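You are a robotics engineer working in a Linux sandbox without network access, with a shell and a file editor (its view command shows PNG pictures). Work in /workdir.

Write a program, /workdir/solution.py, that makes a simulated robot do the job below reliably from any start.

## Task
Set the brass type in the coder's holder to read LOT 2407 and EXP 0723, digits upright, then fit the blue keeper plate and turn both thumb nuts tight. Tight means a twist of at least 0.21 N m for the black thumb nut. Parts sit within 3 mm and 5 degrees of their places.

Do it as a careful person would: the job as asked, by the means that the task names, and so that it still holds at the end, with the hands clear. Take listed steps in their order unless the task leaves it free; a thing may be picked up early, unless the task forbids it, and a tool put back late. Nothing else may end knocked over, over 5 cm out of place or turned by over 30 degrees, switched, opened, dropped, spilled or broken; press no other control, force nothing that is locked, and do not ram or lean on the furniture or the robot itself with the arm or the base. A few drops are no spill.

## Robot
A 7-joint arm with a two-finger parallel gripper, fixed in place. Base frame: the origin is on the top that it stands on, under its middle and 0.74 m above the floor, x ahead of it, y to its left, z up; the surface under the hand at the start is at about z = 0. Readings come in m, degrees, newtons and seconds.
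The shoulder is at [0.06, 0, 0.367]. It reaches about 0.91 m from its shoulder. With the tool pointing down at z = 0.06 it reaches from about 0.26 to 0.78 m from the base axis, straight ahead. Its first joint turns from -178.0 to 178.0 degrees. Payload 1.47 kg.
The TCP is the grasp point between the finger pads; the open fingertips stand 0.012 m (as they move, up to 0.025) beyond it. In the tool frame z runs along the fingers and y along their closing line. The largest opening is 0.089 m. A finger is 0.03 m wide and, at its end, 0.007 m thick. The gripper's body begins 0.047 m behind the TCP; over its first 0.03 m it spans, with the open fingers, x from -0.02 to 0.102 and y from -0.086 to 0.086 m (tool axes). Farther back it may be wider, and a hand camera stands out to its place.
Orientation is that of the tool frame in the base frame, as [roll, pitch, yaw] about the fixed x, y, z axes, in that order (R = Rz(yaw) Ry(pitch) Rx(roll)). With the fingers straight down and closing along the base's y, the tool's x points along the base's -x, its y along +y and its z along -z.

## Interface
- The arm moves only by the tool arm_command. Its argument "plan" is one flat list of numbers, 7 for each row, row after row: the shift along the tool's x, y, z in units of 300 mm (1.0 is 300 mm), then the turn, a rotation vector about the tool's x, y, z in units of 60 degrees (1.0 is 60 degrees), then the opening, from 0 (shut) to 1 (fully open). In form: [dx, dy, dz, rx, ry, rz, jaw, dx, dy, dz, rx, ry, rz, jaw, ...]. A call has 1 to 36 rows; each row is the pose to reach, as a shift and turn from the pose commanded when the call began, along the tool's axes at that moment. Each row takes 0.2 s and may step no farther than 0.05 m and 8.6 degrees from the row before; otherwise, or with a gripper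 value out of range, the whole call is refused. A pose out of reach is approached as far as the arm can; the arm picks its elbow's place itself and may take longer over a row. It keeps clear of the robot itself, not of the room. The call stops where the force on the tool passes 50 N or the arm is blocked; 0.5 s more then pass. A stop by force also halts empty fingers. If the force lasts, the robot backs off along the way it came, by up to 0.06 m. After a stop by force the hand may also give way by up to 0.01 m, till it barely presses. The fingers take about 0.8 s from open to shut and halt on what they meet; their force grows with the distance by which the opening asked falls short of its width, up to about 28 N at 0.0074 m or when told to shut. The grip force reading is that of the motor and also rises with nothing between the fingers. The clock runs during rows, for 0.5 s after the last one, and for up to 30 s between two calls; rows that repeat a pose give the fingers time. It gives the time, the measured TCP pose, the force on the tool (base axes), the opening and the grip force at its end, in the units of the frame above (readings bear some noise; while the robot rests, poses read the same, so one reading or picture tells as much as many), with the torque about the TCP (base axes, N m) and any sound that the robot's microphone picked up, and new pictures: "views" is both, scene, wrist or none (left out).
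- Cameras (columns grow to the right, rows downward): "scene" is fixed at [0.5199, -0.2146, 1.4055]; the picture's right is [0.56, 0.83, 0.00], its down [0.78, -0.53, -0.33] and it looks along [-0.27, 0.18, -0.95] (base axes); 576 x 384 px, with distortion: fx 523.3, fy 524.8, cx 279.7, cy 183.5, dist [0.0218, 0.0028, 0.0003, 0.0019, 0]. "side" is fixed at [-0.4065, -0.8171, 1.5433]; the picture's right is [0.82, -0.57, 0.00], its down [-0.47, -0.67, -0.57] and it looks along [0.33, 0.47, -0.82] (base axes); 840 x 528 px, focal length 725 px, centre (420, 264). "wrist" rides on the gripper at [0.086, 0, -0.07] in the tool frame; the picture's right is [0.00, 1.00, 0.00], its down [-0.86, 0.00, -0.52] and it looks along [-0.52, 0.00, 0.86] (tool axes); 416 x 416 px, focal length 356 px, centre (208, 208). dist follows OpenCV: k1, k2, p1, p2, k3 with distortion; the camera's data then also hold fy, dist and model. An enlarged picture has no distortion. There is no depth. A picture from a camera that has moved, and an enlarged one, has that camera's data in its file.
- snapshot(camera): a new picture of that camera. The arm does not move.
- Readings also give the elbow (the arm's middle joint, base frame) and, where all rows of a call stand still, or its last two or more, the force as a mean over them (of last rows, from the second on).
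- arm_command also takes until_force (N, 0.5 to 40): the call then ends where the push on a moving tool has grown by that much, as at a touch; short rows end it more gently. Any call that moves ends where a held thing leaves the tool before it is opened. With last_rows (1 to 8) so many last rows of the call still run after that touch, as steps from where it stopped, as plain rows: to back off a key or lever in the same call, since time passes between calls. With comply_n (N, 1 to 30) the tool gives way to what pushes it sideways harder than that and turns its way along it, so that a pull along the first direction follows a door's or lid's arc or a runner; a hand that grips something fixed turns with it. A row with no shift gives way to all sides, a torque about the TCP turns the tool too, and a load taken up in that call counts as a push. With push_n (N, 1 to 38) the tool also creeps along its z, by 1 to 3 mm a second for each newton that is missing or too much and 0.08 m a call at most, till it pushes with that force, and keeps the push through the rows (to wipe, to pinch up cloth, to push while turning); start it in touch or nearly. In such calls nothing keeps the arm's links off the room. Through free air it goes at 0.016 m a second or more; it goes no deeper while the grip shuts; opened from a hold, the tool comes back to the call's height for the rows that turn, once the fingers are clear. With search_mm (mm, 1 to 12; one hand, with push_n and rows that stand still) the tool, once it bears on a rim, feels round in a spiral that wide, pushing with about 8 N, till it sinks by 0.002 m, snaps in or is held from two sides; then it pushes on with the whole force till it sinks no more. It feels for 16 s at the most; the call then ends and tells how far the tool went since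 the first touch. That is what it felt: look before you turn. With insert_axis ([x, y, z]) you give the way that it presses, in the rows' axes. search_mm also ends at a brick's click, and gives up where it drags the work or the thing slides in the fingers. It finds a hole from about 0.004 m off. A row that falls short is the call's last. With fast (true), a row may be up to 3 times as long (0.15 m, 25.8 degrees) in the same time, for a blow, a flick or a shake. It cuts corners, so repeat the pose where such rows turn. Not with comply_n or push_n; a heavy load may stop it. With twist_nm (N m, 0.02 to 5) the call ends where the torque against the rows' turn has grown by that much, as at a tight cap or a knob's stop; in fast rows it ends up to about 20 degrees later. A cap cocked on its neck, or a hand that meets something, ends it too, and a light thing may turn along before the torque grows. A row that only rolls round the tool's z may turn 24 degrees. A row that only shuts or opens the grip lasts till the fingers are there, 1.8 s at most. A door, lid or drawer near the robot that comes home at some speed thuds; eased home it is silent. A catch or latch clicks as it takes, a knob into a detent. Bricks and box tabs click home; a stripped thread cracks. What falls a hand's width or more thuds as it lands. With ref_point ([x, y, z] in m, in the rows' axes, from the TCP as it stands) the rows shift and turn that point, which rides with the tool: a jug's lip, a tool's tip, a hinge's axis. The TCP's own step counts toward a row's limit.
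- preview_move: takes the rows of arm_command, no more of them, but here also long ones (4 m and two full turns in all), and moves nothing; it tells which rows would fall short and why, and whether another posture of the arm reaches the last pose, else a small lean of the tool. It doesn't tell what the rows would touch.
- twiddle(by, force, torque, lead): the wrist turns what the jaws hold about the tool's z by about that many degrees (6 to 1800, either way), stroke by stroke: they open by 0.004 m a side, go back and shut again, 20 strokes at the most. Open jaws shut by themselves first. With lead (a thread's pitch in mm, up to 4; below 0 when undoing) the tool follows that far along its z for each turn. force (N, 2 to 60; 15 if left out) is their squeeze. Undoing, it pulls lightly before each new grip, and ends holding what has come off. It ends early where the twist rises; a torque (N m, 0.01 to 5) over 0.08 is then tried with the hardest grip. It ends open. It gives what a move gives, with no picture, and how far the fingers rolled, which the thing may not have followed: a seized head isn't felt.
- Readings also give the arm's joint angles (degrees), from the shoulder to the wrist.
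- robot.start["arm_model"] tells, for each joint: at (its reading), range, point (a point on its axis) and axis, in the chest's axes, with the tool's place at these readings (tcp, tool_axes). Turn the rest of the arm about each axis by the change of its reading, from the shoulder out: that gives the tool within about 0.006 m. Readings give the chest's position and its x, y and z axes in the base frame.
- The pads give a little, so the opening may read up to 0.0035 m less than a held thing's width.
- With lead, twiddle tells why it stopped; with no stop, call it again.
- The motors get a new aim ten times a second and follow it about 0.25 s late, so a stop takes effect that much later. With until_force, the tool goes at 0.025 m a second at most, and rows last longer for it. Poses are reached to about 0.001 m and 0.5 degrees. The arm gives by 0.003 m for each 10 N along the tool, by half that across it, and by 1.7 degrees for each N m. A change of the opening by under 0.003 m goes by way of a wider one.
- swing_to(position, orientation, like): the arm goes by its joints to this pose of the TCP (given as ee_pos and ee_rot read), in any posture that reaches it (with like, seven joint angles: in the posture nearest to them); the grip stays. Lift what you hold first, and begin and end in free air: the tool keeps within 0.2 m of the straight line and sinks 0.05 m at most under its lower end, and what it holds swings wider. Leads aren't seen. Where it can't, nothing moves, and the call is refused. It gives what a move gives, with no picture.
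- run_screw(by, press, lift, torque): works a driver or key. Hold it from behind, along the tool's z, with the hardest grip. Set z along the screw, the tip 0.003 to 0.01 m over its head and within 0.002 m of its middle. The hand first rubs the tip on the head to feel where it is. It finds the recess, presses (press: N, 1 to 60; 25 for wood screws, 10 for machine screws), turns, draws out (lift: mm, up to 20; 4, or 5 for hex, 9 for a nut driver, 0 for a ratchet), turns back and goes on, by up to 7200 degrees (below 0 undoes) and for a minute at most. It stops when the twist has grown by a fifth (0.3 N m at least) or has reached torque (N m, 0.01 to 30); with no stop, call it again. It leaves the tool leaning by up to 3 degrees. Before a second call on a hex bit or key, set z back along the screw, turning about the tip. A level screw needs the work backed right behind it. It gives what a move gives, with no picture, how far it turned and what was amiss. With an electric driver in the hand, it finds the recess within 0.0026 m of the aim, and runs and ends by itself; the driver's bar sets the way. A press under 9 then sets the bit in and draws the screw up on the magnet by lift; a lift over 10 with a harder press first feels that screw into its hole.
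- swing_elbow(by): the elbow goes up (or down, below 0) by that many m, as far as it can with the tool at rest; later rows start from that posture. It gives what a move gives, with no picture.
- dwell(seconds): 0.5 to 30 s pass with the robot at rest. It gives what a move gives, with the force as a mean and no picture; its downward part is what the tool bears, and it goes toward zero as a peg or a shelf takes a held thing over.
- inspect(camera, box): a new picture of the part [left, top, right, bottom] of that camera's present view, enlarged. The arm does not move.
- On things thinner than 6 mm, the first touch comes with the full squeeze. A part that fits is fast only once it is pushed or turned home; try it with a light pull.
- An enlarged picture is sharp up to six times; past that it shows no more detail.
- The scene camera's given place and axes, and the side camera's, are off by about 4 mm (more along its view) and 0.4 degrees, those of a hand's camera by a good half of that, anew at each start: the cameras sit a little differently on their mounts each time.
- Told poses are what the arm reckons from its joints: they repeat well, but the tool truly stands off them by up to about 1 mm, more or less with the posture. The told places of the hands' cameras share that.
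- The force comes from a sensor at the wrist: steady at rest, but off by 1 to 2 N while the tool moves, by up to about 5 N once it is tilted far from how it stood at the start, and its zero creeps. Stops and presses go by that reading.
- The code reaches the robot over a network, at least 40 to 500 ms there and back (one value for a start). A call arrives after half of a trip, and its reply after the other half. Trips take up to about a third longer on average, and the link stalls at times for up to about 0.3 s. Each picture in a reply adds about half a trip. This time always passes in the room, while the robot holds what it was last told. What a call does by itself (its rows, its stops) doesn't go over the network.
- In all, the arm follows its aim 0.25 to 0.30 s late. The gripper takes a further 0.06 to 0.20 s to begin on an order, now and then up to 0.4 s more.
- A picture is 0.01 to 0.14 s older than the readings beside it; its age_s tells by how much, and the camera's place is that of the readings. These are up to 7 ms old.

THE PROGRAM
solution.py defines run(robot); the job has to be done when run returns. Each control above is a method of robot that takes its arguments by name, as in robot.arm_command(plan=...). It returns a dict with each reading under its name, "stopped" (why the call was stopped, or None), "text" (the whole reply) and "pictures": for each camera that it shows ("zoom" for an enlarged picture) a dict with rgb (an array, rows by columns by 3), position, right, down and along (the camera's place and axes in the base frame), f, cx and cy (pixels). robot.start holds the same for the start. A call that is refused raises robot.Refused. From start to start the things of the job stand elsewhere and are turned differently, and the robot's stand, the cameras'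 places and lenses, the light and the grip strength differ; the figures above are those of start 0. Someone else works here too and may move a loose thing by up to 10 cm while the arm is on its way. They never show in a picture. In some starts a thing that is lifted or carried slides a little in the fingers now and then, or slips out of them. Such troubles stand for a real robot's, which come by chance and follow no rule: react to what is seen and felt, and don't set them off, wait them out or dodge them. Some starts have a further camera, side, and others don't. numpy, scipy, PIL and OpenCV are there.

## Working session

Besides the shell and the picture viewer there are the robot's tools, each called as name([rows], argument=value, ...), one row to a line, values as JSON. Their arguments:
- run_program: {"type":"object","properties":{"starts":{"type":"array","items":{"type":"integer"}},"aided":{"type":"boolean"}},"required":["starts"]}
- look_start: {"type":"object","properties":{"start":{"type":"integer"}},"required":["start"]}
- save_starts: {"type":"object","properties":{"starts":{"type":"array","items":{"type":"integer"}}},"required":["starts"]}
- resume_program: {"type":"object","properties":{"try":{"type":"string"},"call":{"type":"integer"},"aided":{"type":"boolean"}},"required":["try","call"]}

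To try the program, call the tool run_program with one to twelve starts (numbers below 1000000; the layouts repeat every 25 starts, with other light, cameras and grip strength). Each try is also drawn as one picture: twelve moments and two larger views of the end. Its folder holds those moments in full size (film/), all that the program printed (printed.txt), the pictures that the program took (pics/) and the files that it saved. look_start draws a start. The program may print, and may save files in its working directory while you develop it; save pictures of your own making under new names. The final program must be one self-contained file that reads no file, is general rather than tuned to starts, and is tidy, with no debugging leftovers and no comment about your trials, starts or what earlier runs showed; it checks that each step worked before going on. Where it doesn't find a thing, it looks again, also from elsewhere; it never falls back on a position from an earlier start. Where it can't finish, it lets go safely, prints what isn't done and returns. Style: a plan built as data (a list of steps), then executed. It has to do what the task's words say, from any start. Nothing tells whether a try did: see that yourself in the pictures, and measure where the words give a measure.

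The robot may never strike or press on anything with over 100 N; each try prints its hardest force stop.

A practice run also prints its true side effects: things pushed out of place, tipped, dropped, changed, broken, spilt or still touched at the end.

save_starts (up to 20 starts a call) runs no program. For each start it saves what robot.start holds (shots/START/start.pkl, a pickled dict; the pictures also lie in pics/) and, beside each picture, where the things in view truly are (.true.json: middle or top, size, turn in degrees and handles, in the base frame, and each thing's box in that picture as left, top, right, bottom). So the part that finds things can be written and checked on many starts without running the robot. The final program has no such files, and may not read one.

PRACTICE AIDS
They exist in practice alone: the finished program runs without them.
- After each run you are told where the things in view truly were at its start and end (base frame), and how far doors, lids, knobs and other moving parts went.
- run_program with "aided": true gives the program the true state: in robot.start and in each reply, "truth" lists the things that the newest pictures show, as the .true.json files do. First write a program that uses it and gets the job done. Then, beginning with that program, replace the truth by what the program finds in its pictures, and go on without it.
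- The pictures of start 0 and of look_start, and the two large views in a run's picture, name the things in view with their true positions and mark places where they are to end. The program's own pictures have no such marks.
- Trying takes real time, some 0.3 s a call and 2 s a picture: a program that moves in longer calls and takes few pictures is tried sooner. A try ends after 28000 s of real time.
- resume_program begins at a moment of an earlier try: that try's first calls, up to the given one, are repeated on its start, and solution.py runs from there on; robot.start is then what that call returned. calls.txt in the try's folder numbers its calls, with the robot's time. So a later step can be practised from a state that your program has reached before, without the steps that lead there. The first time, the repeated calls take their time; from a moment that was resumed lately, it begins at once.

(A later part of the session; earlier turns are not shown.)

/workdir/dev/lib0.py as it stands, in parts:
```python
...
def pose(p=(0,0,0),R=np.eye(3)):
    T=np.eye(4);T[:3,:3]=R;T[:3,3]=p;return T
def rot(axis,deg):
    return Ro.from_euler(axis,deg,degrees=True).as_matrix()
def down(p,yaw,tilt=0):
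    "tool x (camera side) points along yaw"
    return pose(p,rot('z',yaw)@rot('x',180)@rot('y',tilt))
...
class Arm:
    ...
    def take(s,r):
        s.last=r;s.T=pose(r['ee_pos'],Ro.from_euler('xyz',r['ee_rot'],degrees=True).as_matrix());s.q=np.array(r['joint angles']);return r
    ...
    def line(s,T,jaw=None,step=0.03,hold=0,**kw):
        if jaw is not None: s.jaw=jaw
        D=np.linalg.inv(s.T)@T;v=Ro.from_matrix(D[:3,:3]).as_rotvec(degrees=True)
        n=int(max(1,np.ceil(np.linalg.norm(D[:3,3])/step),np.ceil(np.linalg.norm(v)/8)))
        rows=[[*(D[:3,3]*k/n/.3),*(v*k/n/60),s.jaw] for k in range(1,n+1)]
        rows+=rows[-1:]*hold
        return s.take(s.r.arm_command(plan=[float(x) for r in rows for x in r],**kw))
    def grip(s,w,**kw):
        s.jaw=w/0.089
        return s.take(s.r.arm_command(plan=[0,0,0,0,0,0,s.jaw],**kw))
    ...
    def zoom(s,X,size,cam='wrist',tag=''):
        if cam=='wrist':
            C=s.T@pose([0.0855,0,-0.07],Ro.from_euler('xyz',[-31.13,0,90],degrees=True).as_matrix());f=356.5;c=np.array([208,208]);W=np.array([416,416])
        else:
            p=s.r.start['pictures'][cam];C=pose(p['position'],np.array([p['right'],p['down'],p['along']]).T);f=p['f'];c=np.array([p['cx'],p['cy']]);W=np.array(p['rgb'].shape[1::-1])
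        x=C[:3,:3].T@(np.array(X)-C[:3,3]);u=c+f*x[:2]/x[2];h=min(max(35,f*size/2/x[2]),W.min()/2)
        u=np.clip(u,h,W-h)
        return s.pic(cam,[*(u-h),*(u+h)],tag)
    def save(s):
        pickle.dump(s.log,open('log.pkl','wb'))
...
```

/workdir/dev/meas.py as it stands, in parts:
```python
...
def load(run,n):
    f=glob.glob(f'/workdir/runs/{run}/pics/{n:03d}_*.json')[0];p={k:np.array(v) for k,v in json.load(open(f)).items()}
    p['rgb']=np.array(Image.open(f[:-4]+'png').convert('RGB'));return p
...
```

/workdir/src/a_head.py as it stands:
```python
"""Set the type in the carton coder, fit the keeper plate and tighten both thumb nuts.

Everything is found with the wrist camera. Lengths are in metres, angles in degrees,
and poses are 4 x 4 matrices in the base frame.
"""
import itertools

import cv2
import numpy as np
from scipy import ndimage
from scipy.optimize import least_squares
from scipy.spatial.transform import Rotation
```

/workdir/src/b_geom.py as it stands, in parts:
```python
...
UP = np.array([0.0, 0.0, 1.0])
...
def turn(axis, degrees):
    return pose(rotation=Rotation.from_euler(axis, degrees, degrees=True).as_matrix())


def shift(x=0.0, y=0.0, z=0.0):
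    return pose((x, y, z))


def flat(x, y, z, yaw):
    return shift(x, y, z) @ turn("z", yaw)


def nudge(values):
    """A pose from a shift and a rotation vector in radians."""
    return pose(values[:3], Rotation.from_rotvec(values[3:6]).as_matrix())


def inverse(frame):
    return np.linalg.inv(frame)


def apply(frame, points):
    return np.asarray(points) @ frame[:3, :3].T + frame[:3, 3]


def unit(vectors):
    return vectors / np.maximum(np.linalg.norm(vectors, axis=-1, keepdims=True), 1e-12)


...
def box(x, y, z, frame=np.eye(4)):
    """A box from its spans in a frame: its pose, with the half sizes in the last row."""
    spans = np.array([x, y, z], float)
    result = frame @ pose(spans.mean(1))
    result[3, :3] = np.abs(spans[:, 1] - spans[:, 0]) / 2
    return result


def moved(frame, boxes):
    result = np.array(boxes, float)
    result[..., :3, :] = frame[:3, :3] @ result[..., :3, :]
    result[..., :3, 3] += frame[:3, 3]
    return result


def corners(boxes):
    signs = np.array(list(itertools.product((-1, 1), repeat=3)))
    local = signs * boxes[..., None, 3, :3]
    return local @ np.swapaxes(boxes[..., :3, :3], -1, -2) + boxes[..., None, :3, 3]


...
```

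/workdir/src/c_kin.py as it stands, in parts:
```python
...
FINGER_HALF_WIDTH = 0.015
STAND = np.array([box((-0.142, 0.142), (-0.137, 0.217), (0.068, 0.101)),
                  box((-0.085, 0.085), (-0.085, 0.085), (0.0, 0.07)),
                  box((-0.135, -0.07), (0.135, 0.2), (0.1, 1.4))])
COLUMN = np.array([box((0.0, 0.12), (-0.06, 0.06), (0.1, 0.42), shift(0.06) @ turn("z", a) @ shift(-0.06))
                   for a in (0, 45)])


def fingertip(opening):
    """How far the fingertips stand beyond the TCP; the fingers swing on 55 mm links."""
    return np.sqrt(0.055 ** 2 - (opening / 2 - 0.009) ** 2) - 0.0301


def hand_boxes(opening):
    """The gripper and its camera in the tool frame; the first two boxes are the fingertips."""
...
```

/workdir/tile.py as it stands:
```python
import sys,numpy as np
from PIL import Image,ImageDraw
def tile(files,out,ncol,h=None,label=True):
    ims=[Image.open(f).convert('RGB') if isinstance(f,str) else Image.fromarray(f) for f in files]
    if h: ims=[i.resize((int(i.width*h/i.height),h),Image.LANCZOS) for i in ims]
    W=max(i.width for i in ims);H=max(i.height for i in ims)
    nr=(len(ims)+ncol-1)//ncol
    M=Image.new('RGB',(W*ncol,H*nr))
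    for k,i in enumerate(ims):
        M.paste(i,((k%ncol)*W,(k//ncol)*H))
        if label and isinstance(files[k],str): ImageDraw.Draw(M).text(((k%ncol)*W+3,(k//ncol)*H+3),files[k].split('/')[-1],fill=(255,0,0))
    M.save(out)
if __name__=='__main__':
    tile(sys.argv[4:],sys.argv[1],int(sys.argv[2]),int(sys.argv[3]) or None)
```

View /workdir/pics/t.png

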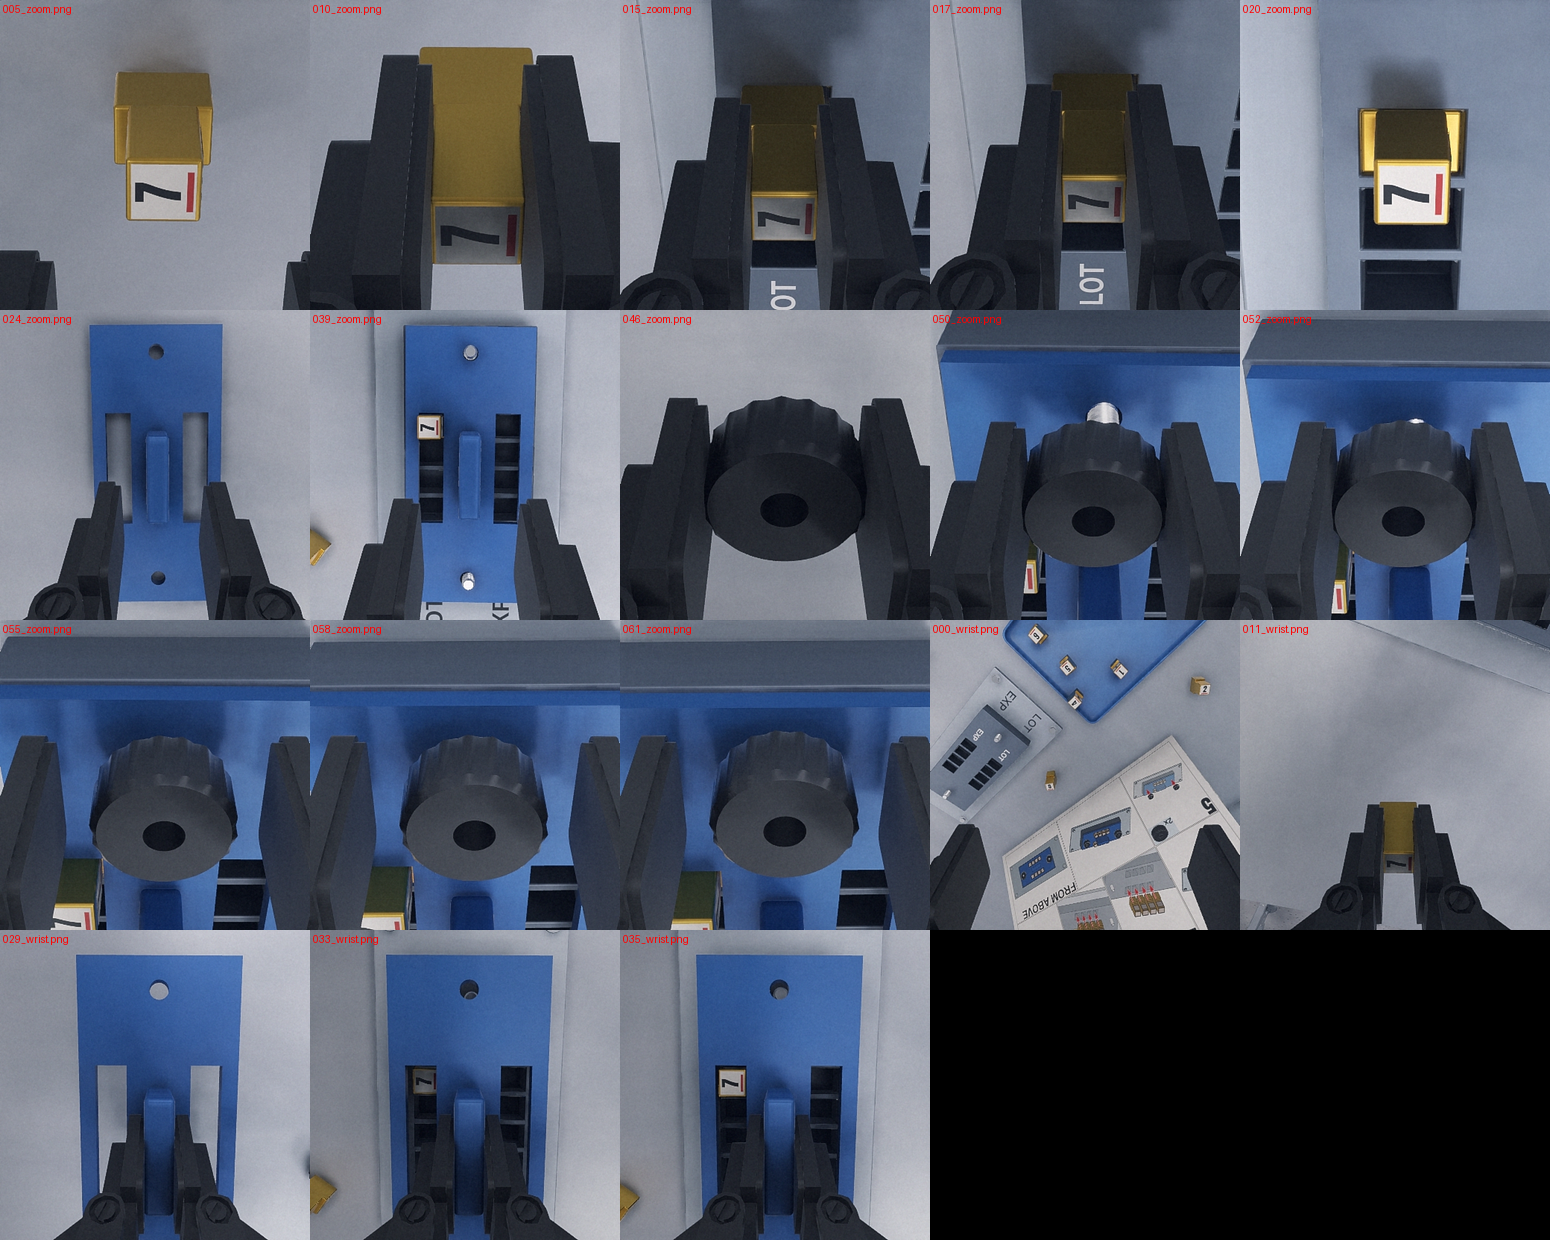

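```bash
cd /workdir && tail -7 runs/008_start1/calls.txt | cut -c1-200
cat > dev/e4.py <<'E'
def run(robot):
    s0=robot.start
    print([k for k in s0])
    class A(Arm):
        def __init__(s,robot): s.r=robot;s.take(robot.start);s.jaw=0.046/0.089;s.log=[]
    a=A(robot)
    def sh(tag):
        r=a.last;print(tag,r['time_s'],r['ee_pos'],r['ee_rot'],'F',r['ft_force'],r['torque'],'w',r['gripper_width'],r['grip_force'],r['stopped'],[l for l in r['text'].split('\n') if l.split(':')[0] not in ('time_s','ee_pos','ee_rot','ft_force','torque','gripper_width','grip_force','joint angles','elbow','chest position','chest axes','mean force') and 'joints allow' not in l])
    def up(T,z): return pose([0,0,z])@T
    for k in range(2):
        a.take(robot.twiddle(by=1080,lead=1.25,torque=0.3));sh('tw');print({k:v for k,v in a.last.items() if k not in('text','pictures')})
    a.zoom((a.T@[0,0,.025,1])[:3],0.07)
    a.grip(0);sh('shut')
    a.line(a.T@pose(R=rot('z',16)),twist_nm=0.3);sh('twist')
    a.take(robot.dwell(seconds=0.5));sh('dwell')
    a.grip(0.046);sh('open')
    T=down([0.6,-0.2,0.15],-44.5)
    a.line(up(a.T,0.1));sh('up')
    for k in range(5):
        a.line(T);print('same',(a.T[:3,3]-T[:3,3])*1e3,a.last['ee_rot'])
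    for d in ([.001,0,0],[.001,0,0],[-.001,0,0],[-.001,0,0],[0,.001,0],[0,.001,0],[0,-.001,0],[0,-.001,0],[0,0,.005],[0,0,.005],[0,0,.005],[0,0,-.005],[0,0,-.005],[0,0,-.005],[0,0,0],[0,0,0],[0,0,0]):
        T0=a.T;a.take(robot.arm_command(plan=[*(np.array(d)/.3),0,0,0,a.jaw]));D=np.linalg.inv(T0)@a.T
        print(d,D[:3,3]*1e3,Ro.from_matrix(D[:3,:3]).as_rotvec(degrees=True).round(2),a.last['joint angles'])
E
cat dev/lib0.py dev/e4.py > solution.py
```

```text
44 109.8 s twiddle
45 109.8 s inspect
46 161.1 s twiddle
47 161.2 s inspect
48 213.9 s twiddle
49 214.0 s inspect
50 215.5 s arm_command
```

resume_program(try="008_start1", call=49)

```text
start 1: the program ran to its end; ended at 264 s after 30 calls; force stops 0; side effects: none; picture: runs/009_start1/film.png
truly, at the start (base frame, m): brass number zero middle [0.255, 0.053, 0.018], turned -46.0 degrees; brass number zero middle [0.619, -0.072, 0.018], turned 99.0 degrees; brass number two middle [0.461, 0.146, 0.018], turned 95.0 degrees; brass number two middle [0.438, 0.244, 0.018], turned 111.0 degrees; brass number three middle [0.255, -0.055, 0.018], turned -81.0 degrees; brass number four middle [0.479, -0.029, 0.022], turned -135.0 degrees; brass number seven middle [0.351, 0.096, 0.022], turned 131.0 degrees; brass number seven middle [0.447, -0.259, 0.018], turned 63.0 degrees; blue keeper plate middle [0.765, -0.407, 0.02], turned 138.0 degrees; black thumb nut middle [0.621, -0.476, 0.01], turned -163.0 degrees; black thumb nut middle [0.551, -0.487, 0.01], turned -12.0 degrees; brass number five middle [0.434, -0.038, 0.022], turned -50.0 degrees; brass number one middle [0.438, 0.031, 0.022], turned -41.0 degrees; brass number six middle [0.397, -0.075, 0.022], turned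 -45.0 degrees; brass number eight middle [0.365, -0.042, 0.022], turned -47.0 degrees; blue type tray middle [0.385, 0.011, 0.007], turned -45.0 degrees
truly, at the end (base frame, m): brass number zero middle [0.255, 0.053, 0.018], turned -46.0 degrees; brass number zero middle [0.619, -0.072, 0.018], turned 99.0 degrees; brass number two middle [0.461, 0.146, 0.018], turned 95.0 degrees; brass number two middle [0.438, 0.244, 0.018], turned 111.0 degrees; brass number three middle [0.255, -0.055, 0.018], turned -81.0 degrees; brass number four middle [0.479, -0.029, 0.022], turned -135.0 degrees; brass number seven middle [0.351, 0.096, 0.022], turned 131.0 degrees; brass number seven middle [0.62, -0.196, 0.032], turned -45.0 degrees; blue keeper plate middle [0.584, -0.194, 0.05], turned 135.0 degrees; black thumb nut middle [0.621, -0.476, 0.01], turned -163.0 degrees; black thumb nut middle [0.634, -0.245, 0.047], turned -30.0 degrees; brass number five middle [0.434, -0.038, 0.022], turned -50.0 degrees; brass number six middle [0.397, -0.075, 0.022], turned -45.0 degrees; leaflet middle [0.751, 0.031, 0.133], turned -48.0 degrees; brass number one middle [0.438, 0.031, 0.022], turned -41.0 degrees; brass number eight middle [0.365, -0.042, 0.022], turned -47.0 degrees
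 -0.4, -75.9] F [-0.9, 1.7, 2.0] [-0.01, 0.18, -0.26] w 0.0289 25.9 stopped in row 2: the torque grew by the amount asked; the commanded pose is now the measured one ['stopped in row 2: the torque grew by the amount asked; the commanded pose is now the measured one']
dwell 242.2 [0.6342, -0.244, 0.0664] [179.8, -0.4, -75.5] F [-2.3, 1.8, 1.6] [0.13, -0.18, -0.22] w 0.0289 25.2 None []
open 243.4 [0.6343, -0.2441, 0.0664] [179.8, -0.4, -75.5] F [-0.3, 0.3, 0.1] [-0.05, -0.04, -0.01] w 0.0464 0.0 None []
up 244.8 [0.634, -0.2433, 0.1657] [179.8, -0.4, -75.5] F [-0.5, 0.2, -0.4] [-0.03, -0.08, -0.01] w 0.0464 0.0 None []
same [ 0.  -0.9  0.7] [179.9, -0.2, -44.3]
same [ 0.9 -0.1 -0.5] [179.9, -0.1, -44.4]
same [-0.3 -0.2  0.8] [180.0, 0.3, -44.4]
same [-0.5  0.5 -0.5] [-179.8, -0.1, -44.7]
same [ 0.2 -0.9  0.8] [-179.7, 0.1, -44.8]
[0.001, 0, 0] [0.7776 0.2164 0.2975] [0. 0. 0.] [-11.5, 33.4, -10.2, 101.8, 8.3, 45.4, 18.9]
[0.001, 0, 0] [ 1.2764 -0.985   0.1029] [0. 0. 0.] [-11.6, 33.7, -10.2, 101.4, 8.3, 45.5, 18.9]
[-0.001, 0, 0] [-1.4865  0.4903  0.1   ] [ 0.   0.1 -0. ] [-11.5, 33.5, -10.2, 101.8, 8.3, 45.3, 19.0]
[-0.001, 0, 0] [-1.0589 -0.4981  0.1026] [ 0. -0. -0.] [-11.4, 33.3, -10.2, 102.1, 8.3, 45.2, 19.0]
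[0, 0.001, 0] [-0.0035  0.9899 -0.0052] [-0.   0.   0.1] [-11.5, 33.2, -10.2, 102.2, 8.3, 45.2, 18.9]
[0, 0.001, 0] [-0.002   1.1303 -0.2059] [ 0. -0. -0.] [-11.5, 33.2, -10.2, 102.4, 8.3, 45.1, 18.8]
[0, -0.001, 0] [-0.0706 -0.0708  0.0004] [-0.  -0.1 -0.1] [-11.5, 33.2, -10.2, 102.4, 8.3, 45.1, 18.8]
[0, -0.001, 0] [ 0.2185 -1.7665  0.1089] [0. 0. 0.] [-11.4, 33.3, -10.2, 102.1, 8.3, 45.3, 19.0]
[0, 0, 0.005] [ 0.0809 -0.0406  5.7002] [0. 0. 0.] [-11.5, 34.0, -10.1, 102.1, 8.4, 44.6, 18.9]
[0, 0, 0.005] [-0.1342  0.164   4.3994] [0. 0. 0.] [-11.6, 34.4, -10.0, 102.2, 8.6, 44.0, 18.8]
[0, 0, 0.005] [ 0.0805 -0.1847  5.2009] [ 0.   0.1 -0. ] [-11.6, 35.0, -9.9, 102.2, 8.7, 43.5, 18.7]
[0, 0, -0.005] [-0.0015  0.3981 -5.0022] [ 0.  -0.1  0. ] [-11.6, 34.4, -10.0, 102.2, 8.6, 44.0, 18.8]
[0, 0, -0.005] [ 0.132  -0.0278 -5.4002] [ 0.   0.1 -0. ] [-11.5, 33.8, -10.1, 102.2, 8.4, 44.6, 18.9]
[0, 0, -0.005] [-0.2828 -0.0272 -4.9999] [ 0. -0. -0.] [-11.4, 33.2, -10.2, 102.2, 8.3, 45.2, 19.0]
[0, 0, 0] [-0.071   0.0726  0.3996] [ 0.  -0.1  0. ] [-11.4, 33.3, -10.2, 102.2, 8.3, 45.2, 19.0]
[0, 0, 0] [ 0.0708 -0.071  -0.0998] [0. 0. 0.] [-11.4, 33.3, -10.2, 102.2, 8.3, 45.2, 19.0]
[0, 0, 0] [0. 0. 0.] [0. 0. 0.] [-11.4, 33.3, -10.2, 102.2, 8.3, 45.2, 19.0]
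```

```bash
cd /workdir && cut -c1-700 runs/009_start1/printed.txt | head -8
```

```text
['stopped', 'text', 'time_s', 'ee_pos', 'ee_rot', 'ft_force', 'torque', 'gripper_width', 'grip_force', 'joint angles', 'elbow', 'chest position', 'chest axes', '2.09 times; it has an f, cx and cy of its own', 'pictures', 'arm_model']
tw 226.7 [0.6344, -0.2444, 0.0664] [179.6, -0.6, -70.0] F [-0.4, 0.2, 0.2] [-0.02, -0.07, -0.01] w 0.0445 0.1 the twist at the wrist rose to the torque asked for ['fingers rolled: 10.0', 'strokes: 2', 'stopped: the twist at the wrist rose to the torque asked for']
{'stopped': 'the twist at the wrist rose to the torque asked for', 'time_s': 226.7, 'ee_pos': [0.6344, -0.2444, 0.0664], 'ee_rot': [179.6, -0.6, -70.0], 'ft_force': [-0.4, 0.2, 0.2], 'mean force': [-0.49, 0.13, 0.1], 'torque': [-0.02, -0.07, -0.01], 'gripper_width': 0.0445, 'grip_force': 0.1, 'joint angles': [-12.5, 51.4, -13.0, 86.8, 13.8, 43.3, 39.2], 'elbow': [0.312, -0.0679, 0.5102], 'chest position': [0.0003, -0.0, 0.3671], 'chest axes': [[1.0, 0.0, 0.0], [0.0, 1.0, 0.0], [0.0, 0.0, 1.0]], 'fingers rolled': 10.0, 'strokes': 2}
tw 238.8 [0.6343, -0.2443, 0.0664] [179.8, -0.5, -72.7] F [-0.4, 0.4, 0.3] [-0.05, -0.07, -0.01] w 0.0445 0.1 the twist at the wrist rose to the torque asked for ['fingers rolled: 0.0', 'strokes: 2', 'stopped: the twist at the wrist rose to the torque asked for']
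{'stopped': 'the twist at the wrist rose to the torque asked for', 'time_s': 238.8, 'ee_pos': [0.6343, -0.2443, 0.0664], 'ee_rot': [179.8, -0.5, -72.7], 'ft_force': [-0.4, 0.4, 0.3], 'mean force': [-0.46, 0.25, 0.3], 'torque': [-0.05, -0.07, -0.01], 'gripper_width': 0.0445, 'grip_force': 0.1, 'joint angles': [-12.2, 51.4, -13.4, 86.9, 14.6, 43.3, 41.4], 'elbow': [0.3121, -0.0669, 0.5099], 'chest position': [0.0003, -0.0, 0.3671], 'chest axes': [[1.0, 0.0, 0.0], [0.0, 1.0, 0.0], [0.0, 0.0, 1.0]], 'fingers rolled': 0.0, 'strokes': 2}
shut 240.1 [0.6343, -0.2443, 0.0664] [179.8, -0.5, -72.7] F [-0.2, -0.1, 0.2] [-0.16, -0.32, 0.1] w 0.0293 26.0 None []
twist 241.1 [0.6342, -0.244, 0.0664] [179.9, -0.4, -75.9] F [-0.9, 1.7, 2.0] [-0.01, 0.18, -0.26] w 0.0289 25.9 stopped in row 2: the torque grew by the amount asked; the commanded pose is now the measured one ['stopped in row 2: the torque grew by the amount asked; the commanded pose is now the measured one']
dwell 242.2 [0.6342, -0.244, 0.0664] [179.8, -0.4, -75.5] F [-2.3, 1.8, 1.6] [0.13, -0.18, -0.22] w 0.0289 25.2 None []
```

```bash
cd /workdir && cat runs/008_start1/calls.txt | tr '\n' ';' | cut -c1-1200
cat > dev/e5.py <<'E'
def run(robot):
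    a=Arm(robot);a.jaw=0
    def sh(tag):
        r=a.last;print(tag,r['time_s'],(np.linalg.inv(S@G)@a.T)[:3,3]*1e3,r['ee_rot'],'F',r['ft_force'],r['torque'],'w',r['gripper_width'],r['stopped'],[l for l in r['text'].split('\n') if l.split(':')[0] not in ('time_s','ee_pos','ee_rot','ft_force','torque','gripper_width','grip_force','joint angles','elbow','chest position','chest axes','mean force','stopped') and 'joints allow' not in l and l!=r['stopped']])
    def up(T,z): return pose([0,0,z])@T
    H=pose([0.584,-0.194,0],rot('z',-45))
    G=down([0.0075,0,0.046],0)
    S=H@pose([0.027,0.024,0.014])
    for dx,dy,dz in ((0,0,0),(1.5,0,0),(0,1.5,0),(-1.5,-1.5,0),(1,-2,2.5),(0,0,5)):
        T=S@pose([dx*1e-3,dy*1e-3,0],rot('z',dz))@G
        a.line(up(T,0.024));a.line(up(T,0.021));sh(f'hover {dx} {dy} {dz}')
        a.take(robot.arm_command(plan=[0,0,0,0,0,0,0]*2,push_n=6,search_mm=3));sh('  search')
        a.zoom((a.T@[-.0075,0,.025,1])[:3],0.05)
        a.line(up(a.T,0.024-(a.T[2,3]-0.06)))
    a.save()
E
cat dev/lib0.py dev/e5.py > solution.py
```

```text
1 5.3 s swing_to;2 6.8 s swing_to;3 8.2 s arm_command;4 8.3 s inspect;5 11.3 s arm_command;6 12.5 s arm_command;7 13.8 s arm_command;8 13.8 s inspect;9 13.9 s snapshot;10 17.1 s swing_to;11 18.2 s arm_command;12 18.2 s inspect;13 19.6 s arm_command;14 19.6 s inspect;15 20.9 s arm_command;16 22.1 s arm_command;17 22.2 s inspect;18 23.6 s arm_command;19 25.6 s swing_to;20 25.6 s inspect;21 29.5 s arm_command;22 30.7 s arm_command;23 32.9 s arm_command;24 33.0 s snapshot;25 35.5 s swing_to;26 36.6 s arm_command;27 36.7 s snapshot;28 39.0 s arm_command;29 39.0 s snapshot;30 40.4 s arm_command;31 42.6 s arm_command;32 42.7 s inspect;33 44.0 s arm_command;34 46.2 s swing_to;35 50.0 s arm_command;36 51.2 s arm_command;37 52.6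 s arm_command;38 52.7 s inspect;39 54.9 s swing_to;40 56.7 s arm_command;41 56.8 s inspect;42 58.7 s arm_command;43 58.7 s inspect;44 109.8 s twiddle;45 109.8 s inspect;46 161.1 s twiddle;47 161.2 s inspect;48 213.9 s twiddle;49 214.0 s inspect;50 215.5 s arm_command;
```

resume_program(try="008_start1", call=10)

```text
start 1: the program ran to its end; ended at 102 s after 30 calls; force stops 0; side effects: cd slug9 is still touched; picture: runs/010_start1/film.png
truly, at the start (base frame, m): brass number zero middle [0.255, 0.053, 0.018], turned -46.0 degrees; brass number zero middle [0.619, -0.072, 0.018], turned 99.0 degrees; brass number two middle [0.461, 0.146, 0.018], turned 95.0 degrees; brass number two middle [0.438, 0.244, 0.018], turned 111.0 degrees; brass number three middle [0.255, -0.055, 0.018], turned -81.0 degrees; brass number four middle [0.479, -0.029, 0.022], turned -135.0 degrees; brass number seven middle [0.351, 0.096, 0.022], turned 131.0 degrees; brass number seven middle [0.447, -0.259, 0.018], turned 63.0 degrees; blue keeper plate middle [0.765, -0.407, 0.02], turned 138.0 degrees; black thumb nut middle [0.621, -0.476, 0.01], turned -163.0 degrees; black thumb nut middle [0.551, -0.487, 0.01], turned -12.0 degrees; brass number five middle [0.434, -0.038, 0.022], turned -50.0 degrees; brass number one middle [0.438, 0.031, 0.022], turned -41.0 degrees; brass number six middle [0.397, -0.075, 0.022], turned -45.0 degrees; brass number eight middle [0.365, -0.042, 0.022], turned -47.0 degrees; blue type tray middle [0.385, 0.011, 0.007], turned -45.0 degrees
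truly, at the end (base frame, m): brass number zero middle [0.255, 0.053, 0.018], turned -46.0 degrees; brass number zero middle [0.619, -0.072, 0.018], turned 99.0 degrees; brass number two middle [0.461, 0.146, 0.018], turned 95.0 degrees; brass number two middle [0.438, 0.244, 0.018], turned 111.0 degrees; brass number three middle [0.255, -0.055, 0.018], turned -81.0 degrees; brass number four middle [0.479, -0.029, 0.022], turned -135.0 degrees; brass number seven middle [0.351, 0.096, 0.022], turned 131.0 degrees; brass number seven middle [0.61, -0.191, 0.049], turned -41.0 degrees; blue keeper plate middle [0.765, -0.407, 0.02], turned 138.0 degrees; black thumb nut middle [0.621, -0.476, 0.01], turned -163.0 degrees; black thumb nut middle [0.551, -0.487, 0.01], turned -12.0 degrees; brass number five middle [0.434, -0.038, 0.022], turned -50.0 degrees; brass number six middle [0.397, -0.075, 0.022], turned -45.0 degrees; leaflet middle [0.751, 0.031, 0.133], turned -48.0 degrees; brass number one middle [0.438, 0.031, 0.022], turned -41.0 degrees; brass number eight middle [0.365, -0.042, 0.022], turned -47.0 degrees
hover 0 0 0 19.0 [ -0.5589   0.2412 -20.    ] [180.0, 0.1, -45.0] F [-0.3, 0.1, -0.5] [-0.02, -0.05, 0.0] w 0.014 None []
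  search 29.1 [-1.266   1.3726 -2.8   ] [-178.4, -0.4, -45.0] F [-0.5, 0.2, 0.7] [-0.03, 0.0, 0.0] w 0.014 stopped in row 2: it sank and bears again, or is held from two sides; the commanded pose is now the measured one ['the tool went since the first touch: [-0.0015, -0.0003, 0.0003]']
hover 1.5 0 0 31.8 [  2.3403  -1.1023 -21.8   ] [179.7, 0.3, -45.0] F [0.0, 0.2, -0.6] [-0.03, -0.01, 0.0] w 0.014 None []
  search 38.7 [-0.8417 -0.0416 -2.7   ] [179.4, -0.1, -44.9] F [0.0, 0.1, 0.5] [0.0, -0.05, -0.01] w 0.014 stopped in row 2: it sank and bears again, or is held from two sides; the commanded pose is now the measured one ['the tool went since the first touch: [-0.0037, 0.0018, -0.0163]']
hover 0 1.5 0 41.4 [ -0.4882  -2.5165 -21.2   ] [179.9, 0.3, -45.0] F [-0.3, -0.3, -0.6] [0.04, -0.05, -0.01] w 0.014 None []
  search 47.5 [-0.6296  0.7362 -2.7   ] [-179.9, 0.1, -45.0] F [-0.3, 0.3, 0.9] [0.03, -0.05, 0.0] w 0.014 stopped in row 2: it sank and bears again, or is held from two sides; the commanded pose is now the measured one ['the tool went since the first touch: [-0.0037, -0.0013, -0.0164]']
hover -1.5 -1.5 0 50.2 [ -1.3367   1.5847 -20.7   ] [-179.9, 0.1, -45.0] F [-0.1, 0.0, -0.6] [-0.01, -0.02, 0.0] w 0.014 None []
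  search 68.8 [-1.4074  0.9483 -2.7   ] [-179.8, -0.5, -45.9] F [2.6, -1.1, 3.0] [-0.02, -0.1, 0.02] w 0.014 None ['the tool went since the first touch: [-0.0002, 0.0002, 0.0001]']
hover 1 -2 2.5 71.5 [  1.2796   1.7968 -21.    ] [179.9, 0.0, -42.6] F [-0.2, -0.1, -0.4] [0.01, -0.04, 0.01] w 0.014 None []
  search 86.1 [-1.6195  1.3019 -2.8   ] [-179.4, -0.1, -44.9] F [-0.6, 0.1, 0.9] [0.02, 0.0, -0.01] w 0.014 stopped in row 2: it sank and bears again, or is held from two sides; the commanded pose is now the measured one ['the tool went since the first touch: [-0.0027, 0.0028, -0.0162]']
hover 0 0 5 88.8 [  0.0068  -0.1831 -21.    ] [-179.9, 0.0, -39.7] F [-0.7, -0.1, -0.4] [0.02, -0.11, -0.01] w 0.014 None []
  search 101.2 [ -8.5492   4.1303 -18.8   ] [179.8, 0.1, -40.4] F [-1.7, -1.6, 7.8] [-0.05, 0.15, 0.02] w 0.014 None ['the tool went since the first touch: [-0.0102, 0.003, 0.0001]']
```

```bash
cd /workdir
python3 - <<'E'
import sys;sys.path.insert(0,'dev')
from lib0 import *
for run in ('008_start1','007_start18'):
    L=pickle.load(open(f'runs/{run}/log.pkl','rb'))
    last=None
    for p in L:
        if p['tag']=='arm':continue
        C=pose(p['position'],np.array([p['right'],p['down'],p['along']]).T);M=np.linalg.inv(p['T'])@C
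        if last is None or abs(p['T']-last).max()>0: print(p['T'][:3,3],M[:3,3]*1e3,Ro.from_matrix(M[:3,:3]).as_euler('xyz',degrees=True).round(2),p['f'],p['cx'])
        last=p['T']
print({k:v for k,v in p.items() if k not in('rgb','truth','T')})
E
python3 tile.py pics/t.png 5 210 shots/{0,2,4,5,6,7,8,9,10,11,12,13,14,15,16,17,19,20,21,23}/pics/000_scene.png
```

```text
[ 0.4505 -0.2526  0.1063] [ 86.3807   0.9756 -69.4973] [-31.12  -0.06  90.06] 1225.5 211.4
[ 0.4496 -0.252   0.1258] [ 86.4184   1.1416 -69.6044] [-31.1    0.08  89.99] 1082.4 209.5
[ 0.6264 -0.2011  0.079 ] [ 86.0581  -0.7603 -69.9   ] [-31.19  -0.1   90.  ] 793.0 209.1
[ 0.6259 -0.2011  0.0779] [ 85.8657  -0.8312 -69.95  ] [-31.13  -0.06  90.02] 768.3 209.1
[ 0.6254 -0.2     0.1377] [ 86.291   -1.254  -70.1507] [-31.1   -0.1   90.02] 1336.0 209.9
[ 0.7574 -0.4011  0.1195] [ 86.3127  -0.9776 -70.173 ] [-31.09  -0.1   90.02] 462.0 211.2
[ 0.7579 -0.4008  0.1307] [ 85.9685  -1.2683 -69.6333] [-31.14  -0.03  90.08] 356.5 208.0
[ 0.5783 -0.1874  0.0938] [ 86.1725  -0.6235 -69.585 ] [-31.17  -0.1   90.02] 356.5 208.0
[ 0.5778 -0.1876  0.0838] [ 85.9899  -0.9248 -69.6456] [-31.21  -0.06  90.05] 356.5 208.0
[ 0.5785 -0.187   0.2026] [ 85.8732  -0.8313 -69.6121] [-31.19  -0.01  90.07] 570.4 206.4
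[ 0.55   -0.4868  0.1306] [ 86.2758  -0.8312 -70.0016] [-31.19  -0.11  90.04] 837.8 209.2
[ 0.6362 -0.2428  0.0808] [ 86.0622  -0.6205 -70.0012] [-31.12  -0.11  90.04] 745.2 209.0
[ 0.637  -0.2433  0.0753] [ 86.2738  -0.5487 -69.8011] [-31.13  -0.11  90.04] 745.2 209.0
[ 0.6351 -0.2454  0.0714] [ 86.2287  -0.7265 -69.9008] [-31.15  -0.07  90.06] 745.2 209.0
[ 0.6349 -0.2454  0.0691] [ 86.2184  -1.1224 -69.8119] [-31.17  -0.02  90.01] 745.2 209.0
[ 0.634  -0.2444  0.0662] [ 85.9546  -1.0507 -69.7752] [-31.12  -0.11  89.98] 745.2 209.0
[ 0.0729 -0.3213  0.529 ] [ 85.7932   0.105  -70.0773] [-30.94  -0.27  90.03] 356.5 208.0
[ 0.2315 -0.2725  0.5289] [ 86.3065  -0.4127 -69.747 ] [-31.11   0.    90.06] 356.5 208.0
[ 0.3445 -0.1493  0.5295] [ 86.5525   0.0067 -69.7328] [-31.13   0.08  90.06] 356.5 208.0
[0.3816 0.0124 0.529 ] [ 86.2723   1.1365 -69.515 ] [-31.08  -0.05  89.99] 356.5 208.0
[0.3317 0.1716 0.5287] [ 85.8346   0.7696 -69.8285] [-31.13   0.05  90.08] 356.5 208.0
[0.2092 0.2854 0.5296] [ 85.1272   0.5736 -69.8303] [-31.09   0.04  89.98] 356.5 208.0
[0.0485 0.3213 0.5292] [ 84.615    0.9198 -69.9987] [-31.14   0.02  90.03] 356.5 208.0
{'position': array([-0.3938, -0.7031,  0.6648]), 'right': array([ 0.7103, -0.7039,  0.    ]), 'down': array([-0.4142, -0.4179, -0.8085]), 'along': array([ 0.5692,  0.5743, -0.5884]), 'f': 637.2, 'cx': 420.0, 'cy': 264.0, 'age_s': 0.082, 'tag': 'arm', 'q': array([ 89.3, -12.9,   3.9,  95.1,  -1.8, 113.4, 170.7])}
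```

View /workdir/pics/t.png

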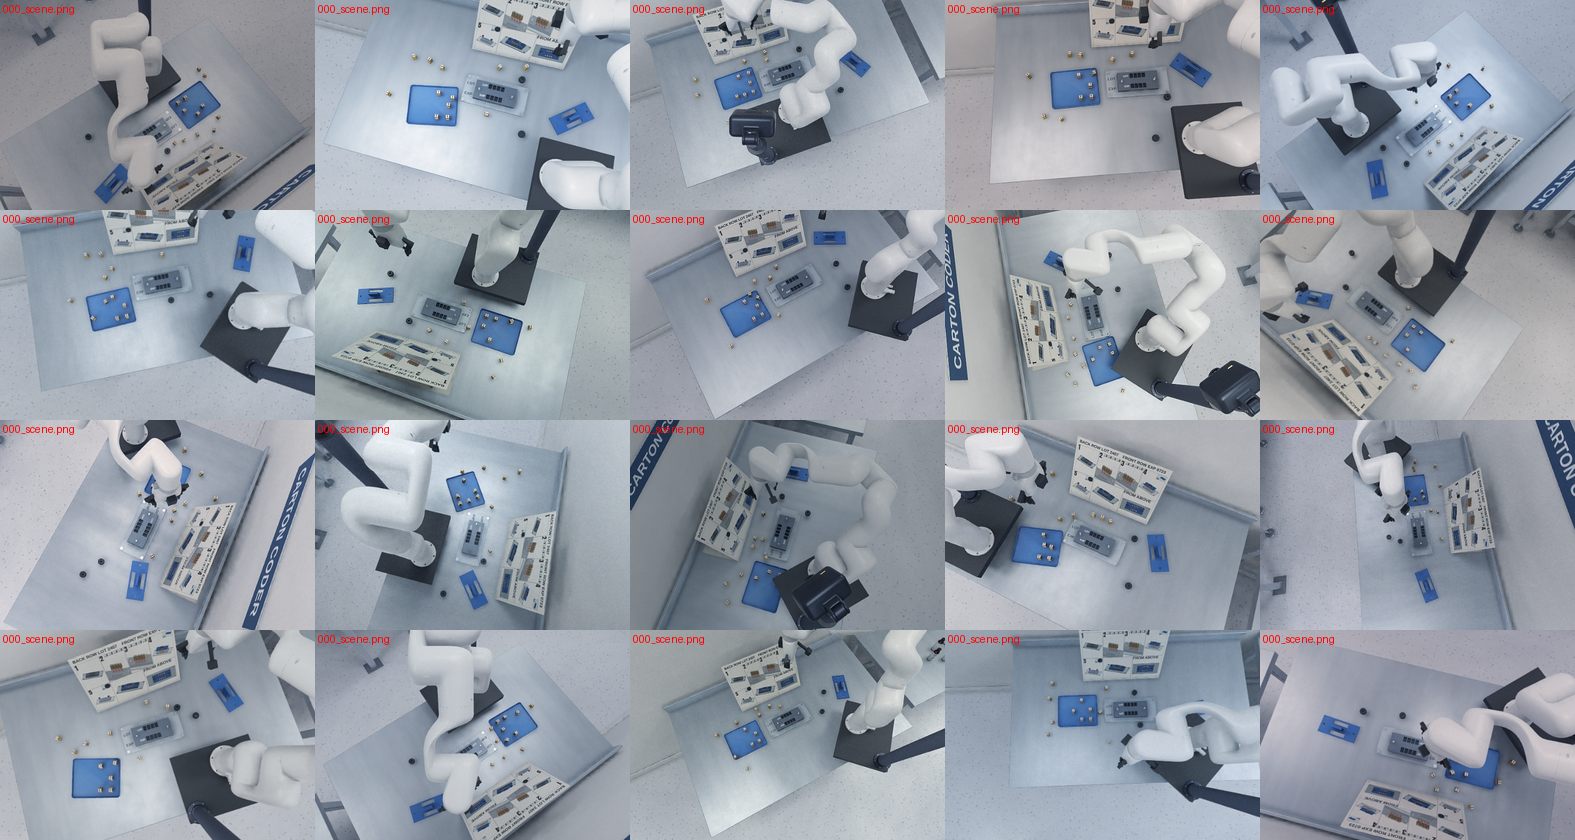

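```bash
cd /workdir
python3 - <<'E'
import re
s=open('src/a_head.py').read()
s=s.replace("import itertools\n","import itertools\nfrom collections import namedtuple\nfrom functools import cached_property\n")
open('src/a_head.py','w').write(s)
s=open('src/b_geom.py').read()
s=s.replace('''def corners(boxes):''','''def post(radius, z, x=0.0, y=0.0):
    """An upright cylinder, as four crossed boxes."""
    return [box((-0.96 * radius, 0.96 * radius), (-0.4 * radius, 0.4 * radius), z, flat(x, y, 0, yaw))
            for yaw in (0, 45, 90, 135)]


def corners(boxes):''')
s+='''

def ray_depths(origin, rays, boxes):
    """How far each ray goes, in its own lengths, till it meets one of the boxes."""
    start = np.einsum("bi,bij->bj", origin - boxes[:, :3, 3], boxes[:, :3, :3])[:, None]
    slowness = 1 / (rays @ boxes[:, :3, :3] + 1e-12)
    middle, spread = -start * slowness, boxes[:, None, 3, :3] * np.abs(slowness)
    enter, leave = (middle - spread).max(2), (middle + spread).min(2)
    return np.where((enter < leave) & (leave > 0), enter, np.inf).min(0, initial=np.inf)


def grown(boxes, by):
    result = np.array(boxes, float)
    result[..., 3, :3] += by
    return result
'''
open('src/b_geom.py','w').write(s)
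s=open('src/c_kin.py').read()
a=s.index('STAND =');b=s.index('def fingertip')
s=s[:a]+'''STAND = np.array([box((-0.142, 0.142), (-0.137, 0.217), (0.068, 0.101)),
                  box((-0.135, -0.07), (0.135, 0.2), (0.1, 1.4))] + post(0.117, (0.0, 0.07)))
COLUMN = np.array(post(0.065, (0.1, 0.42), x=0.06))


'''+s[b:]
open('src/c_kin.py','w').write(s)
E
cat > src/e_picture.py <<'E'

# ------------------------------------------------------------------ pictures

class Picture:
    """A picture of the wrist camera, with the boxes that stood in its way."""

    def __init__(self, data, tool, mount, screens):
        self.rgb = data["rgb"].astype(np.float32)
        self.focal, self.middle = data["f"], np.array([data["cx"], data["cy"]])
        self.size = np.array(self.rgb.shape[1::-1])
        self.tool, self.mount, self.screens = tool, mount, screens

    @property
    def frame(self):
        return self.tool @ self.mount

    @property
    def eye(self):
        return self.frame[:3, 3]

    @cached_property
    def grey(self):
        return self.rgb.mean(2)

    @cached_property
    def white(self):
        """The blue channel, in which paper stands out from brass and ink."""
        return self.rgb[..., 2].copy()

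    @cached_property
    def blue(self):
        red, _, blue = cv2.split(self.rgb)
        return (blue - red) / (blue + red + 20)

    @cached_property
    def red(self):
        red, green, blue = cv2.split(cv2.GaussianBlur(self.rgb, (0, 0), 0.8))
        return (red - green - np.maximum(green - blue, 0)) / (red + 15)

    @cached_property
    def clear(self):
        """Which pixels nothing hides."""
        pixels = 4 * np.indices(self.size[::-1] // 4)[::-1].reshape(2, -1).T + 2
        free = np.isinf(ray_depths(self.eye, self.rays(pixels), grown(self.screens, 0.003)))
        free = ndimage.binary_erosion(free.reshape(self.size[::-1] // 4), border_value=1)
        return cv2.resize(free.astype(np.uint8), tuple(self.size), interpolation=cv2.INTER_NEAREST) > 0

    def project(self, points):
        local = apply(inverse(self.frame), points)
        return self.middle + self.focal * local[..., :2] / np.maximum(local[..., 2:], 1e-3)

    def rays(self, pixels):
        slopes = (pixels - self.middle) / self.focal
        return np.concatenate([slopes, np.ones_like(slopes[..., :1])], axis=-1) @ self.frame[:3, :3].T

    def on_plane(self, pixels, point, normal=UP):
        rays = self.rays(np.asarray(pixels, float))
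        return self.eye + rays * ((point - self.eye) @ normal / (rays @ normal))[..., None]

    def scale(self, point):
        """Pixels per metre at a point."""
        return self.focal / ((point - self.eye) @ self.frame[:3, 2])

    def shows(self, points, border=0.0, also=()):
        points = np.atleast_2d(points)
        pixels = self.project(points)
        screens = np.concatenate([self.screens, np.reshape(also, (-1, 4, 4))])
        inside = ((pixels > border) & (pixels < self.size - border)).all(1)
        return inside & (ray_depths(self.eye, points - self.eye, screens) > 0.995)


def sample(image, pixels):
    """Values of an image at rows of pixels; outside it they are not numbers."""
    places = np.clip(pixels - 0.5, -9, 9999).astype(np.float32)
    return np.vstack([cv2.remap(image, places[i:i + 30000], None, cv2.INTER_LINEAR, borderValue=np.nan)
                      for i in range(0, len(places), 30000)])


def blurred(image, sigma):
    return cv2.GaussianBlur(image, (0, 0), sigma)


def likeness(rows, wanted):
    """Correlation of each row with the wanted values, and the share of the row that is known."""
    known = np.isfinite(rows)
    count = known.sum(1) + 1e-9
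    rows = np.where(known, rows, 0)
    mean, wanted_mean = rows.sum(1) / count, known @ wanted / count
    spread = ((rows ** 2).sum(1) / count - mean ** 2) * (known @ wanted ** 2 / count - wanted_mean ** 2)
    return (rows @ wanted / count - mean * wanted_mean) / np.sqrt(np.maximum(spread, 1e-9)), count / len(wanted)


def blobs(mask):
    """The pixels of each connected patch of a mask."""
    labels, _ = ndimage.label(mask, np.ones((3, 3)))
    return [np.stack(where[::-1], 1) + 0.5 for where in ndimage.value_indices(labels, ignore_value=0).values()]


# ------------------------------------------------------------------ fitting edges

def rectangle(x, y, z, width, length, rise, count=6):
    """Edge points with their normals; the picture rises outward (1) or inward (-1) there."""
    spread = np.linspace(-0.36, 0.36, count)
    return np.array([row for side in (-1, 1) for t in spread for row in
                     ((x + side * width / 2, y + t * length, z, side * rise, 0, 0),
                      (x + t * width, y + side * length / 2, z, 0, side * rise, 0))])


def circle(x, y, z, radius, rise, count=24):
    return np.array([(x + radius * np.cos(a), y + radius * np.sin(a), z, rise * np.cos(a), rise * np.sin(a), 0)
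                     for a in np.linspace(0, 2 * np.pi, count, endpoint=False)])


def trace(picture, image, edges, frame, reach, hiding):
    """Where the edges show: which of them were found, their pixels and the ways across them."""
    points, normals = apply(frame, edges[:, :3]), edges[:, 3:] @ frame[:3, :3].T
    pixels = picture.project(points)
    across = unit(picture.project(points + 1e-4 * np.cross(normals, frame[:3, 2])) - pixels)[:, ::-1] * (1, -1)
    span = ((picture.project(points + reach * normals) - pixels) * across).sum(1)
    step = across * (np.sign(span) * np.maximum(np.abs(span), 2.5) / 12)[:, None]
    profile = sample(image, pixels[:, None] + np.arange(-16, 17)[:, None] * step[:, None])
    slope = ndimage.gaussian_filter1d(profile, 1.0, axis=1, order=1)[:, 3:-3]
    seen = np.isfinite(slope).all(1) & picture.shows(points, also=hiding)
    slope = np.nan_to_num(slope)
    peak = np.clip(slope.argmax(1), 1, 25)
    before, top, after = (slope[np.arange(len(peak)), peak + k] for k in (-1, 0, 1))
    offset = peak - 13 + np.clip(0.5 * (before - after) / (before - 2 * top + after - 1e-9), -1, 1)
    found = seen & (top >= np.maximum(before, after)) & (top > 0)
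    if found.any():
        found &= top > 0.2 * np.median(top[found])
    return found, pixels + offset[:, None] * step, across, seen


def fit_edges(pictures, feature, edges, frame, leeway, reaches, hiding=(), mount_leeway=()):
    """The pose that lays the edges on the pictures, and the share of them that agree with it.

    leeway is the doubt about the first guess, along and about its axes. With mount_leeway
    the camera's place on the hand is fitted too.
    """
    images = [blurred(getattr(picture, feature), 0.8) for picture in pictures]
    mounts = [picture.mount for picture in pictures]
    doubt = np.concatenate([leeway, mount_leeway]).reshape(-1, 6) * np.repeat([1, np.pi / 180], 3)

    def placed(values):
        steps = values.reshape(-1, 6) * doubt
        if len(steps) > 1:
            for picture, mount in zip(pictures, mounts):
                picture.mount = mount @ nudge(steps[1])
        return frame @ nudge(steps[0])

    def misses(values):
        points = apply(placed(values), edges[:, :3])
        return np.concatenate([((picture.project(points) - pixels) * across).sum(1)[found]
                               for picture, (found, pixels, across, _) in zip(pictures, traces)])

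    values = np.zeros(doubt.size)
    for reach in reaches:
        current = placed(values)
        traces = [trace(picture, image, edges, current, reach, hiding) for picture, image in zip(pictures, images)]
        slack = max(0.7, 0.25 * reach * max(picture.scale(current[:3, 3]) for picture in pictures))
        values = least_squares(lambda v: np.append(slack * np.arcsinh(misses(v) / slack), v), values,
                               max_nfev=15).x
    agreeing = (np.abs(misses(values)) < 1.5 * slack).sum()
    return placed(values), agreeing / max(sum(seen.sum() for *_, seen in traces), len(edges) / 4)
E
cat > dev/vis.py <<'E'
import glob,pickle,json,sys,time
sys.path.insert(0,'/workdir');from tile import tile
exec(''.join(open(f).read() for f in sorted(glob.glob('/workdir/src/*.py'))))
np.set_printoptions(precision=4,suppress=True,linewidth=200)
M0=pose((0.0853,0,-0.07))@turn('xyz',(-31.13,0,90))
def loadlog(run,w=0.089):
    L=pickle.load(open(f'/workdir/runs/{run}/log.pkl','rb'));out=[]
    for p in L:
        if p['tag']=='arm':continue
        P=Picture(p,p['T'],M0,np.concatenate([moved(p['T'],hand_boxes(w)),STAND]));P.tag=p['tag'];P.truth=p['truth'];out.append(P)
    return out
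def truths(n):
    S={}
    for f in glob.glob(f'/workdir/shots/{n}/pics/*.true.json'):
        for t in json.load(open(f))['things']: S[(t['name'],tuple(t['centre']))]=t
    return list(S.values())
def ortho(P,frame,xs,ys):
    X=np.stack(np.broadcast_arrays(xs[None],ys[:,None],0.),-1);u=P.project(apply(frame,X))
    return np.dstack([sample(P.rgb[...,c].copy(),u) for c in range(3)]),u
E
python3 - <<'E'
exec(open('/workdir/dev/vis.py').read())
# leaflet average
acc=[]
for n in (16,18,3,9,22,5):
    t=[t for t in truths(n) if t['name']=='leaflet'][0]
    F=flat(*t['centre'][:2],0,t['yaw'])@shift(0,-0.0965,0)@turn('x',63)
    A=[]
    for P in loadlog(f'007_start{n}'):
        if P.tag!='wide':continue
        im,u=ortho(P,F,np.arange(-.23,.23,.001),np.arange(.32,-.02,-.001))
        im[~(sample(P.clear.astype('f4'),u)>.5)]=np.nan;A.append(im)
    acc.append(np.nanmean(A,0))
tile([np.nan_to_num(a).astype('u1') for a in acc],'pics/t.png',3,340)
pickle.dump(acc,open('dev/leaf.pkl','wb'))
for a in acc:
    b=(a[...,2]-a[...,0])/(a[...,2]+a[...,0]+20);b=np.nan_to_num(b-np.nanmedian(b))
    m=ndimage.binary_closing(b>0.2,iterations=3)
    print([(int(p[:,0].min()-230),int(p[:,0].max()-230),int(320-p[:,1].max()),int(320-p[:,1].min())) for p in blobs(m) if len(p)>100])
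E
```

```text
Traceback (most recent call last):
  File "<stdin>", line 5, in <module>
IndexError: list index out of range
```

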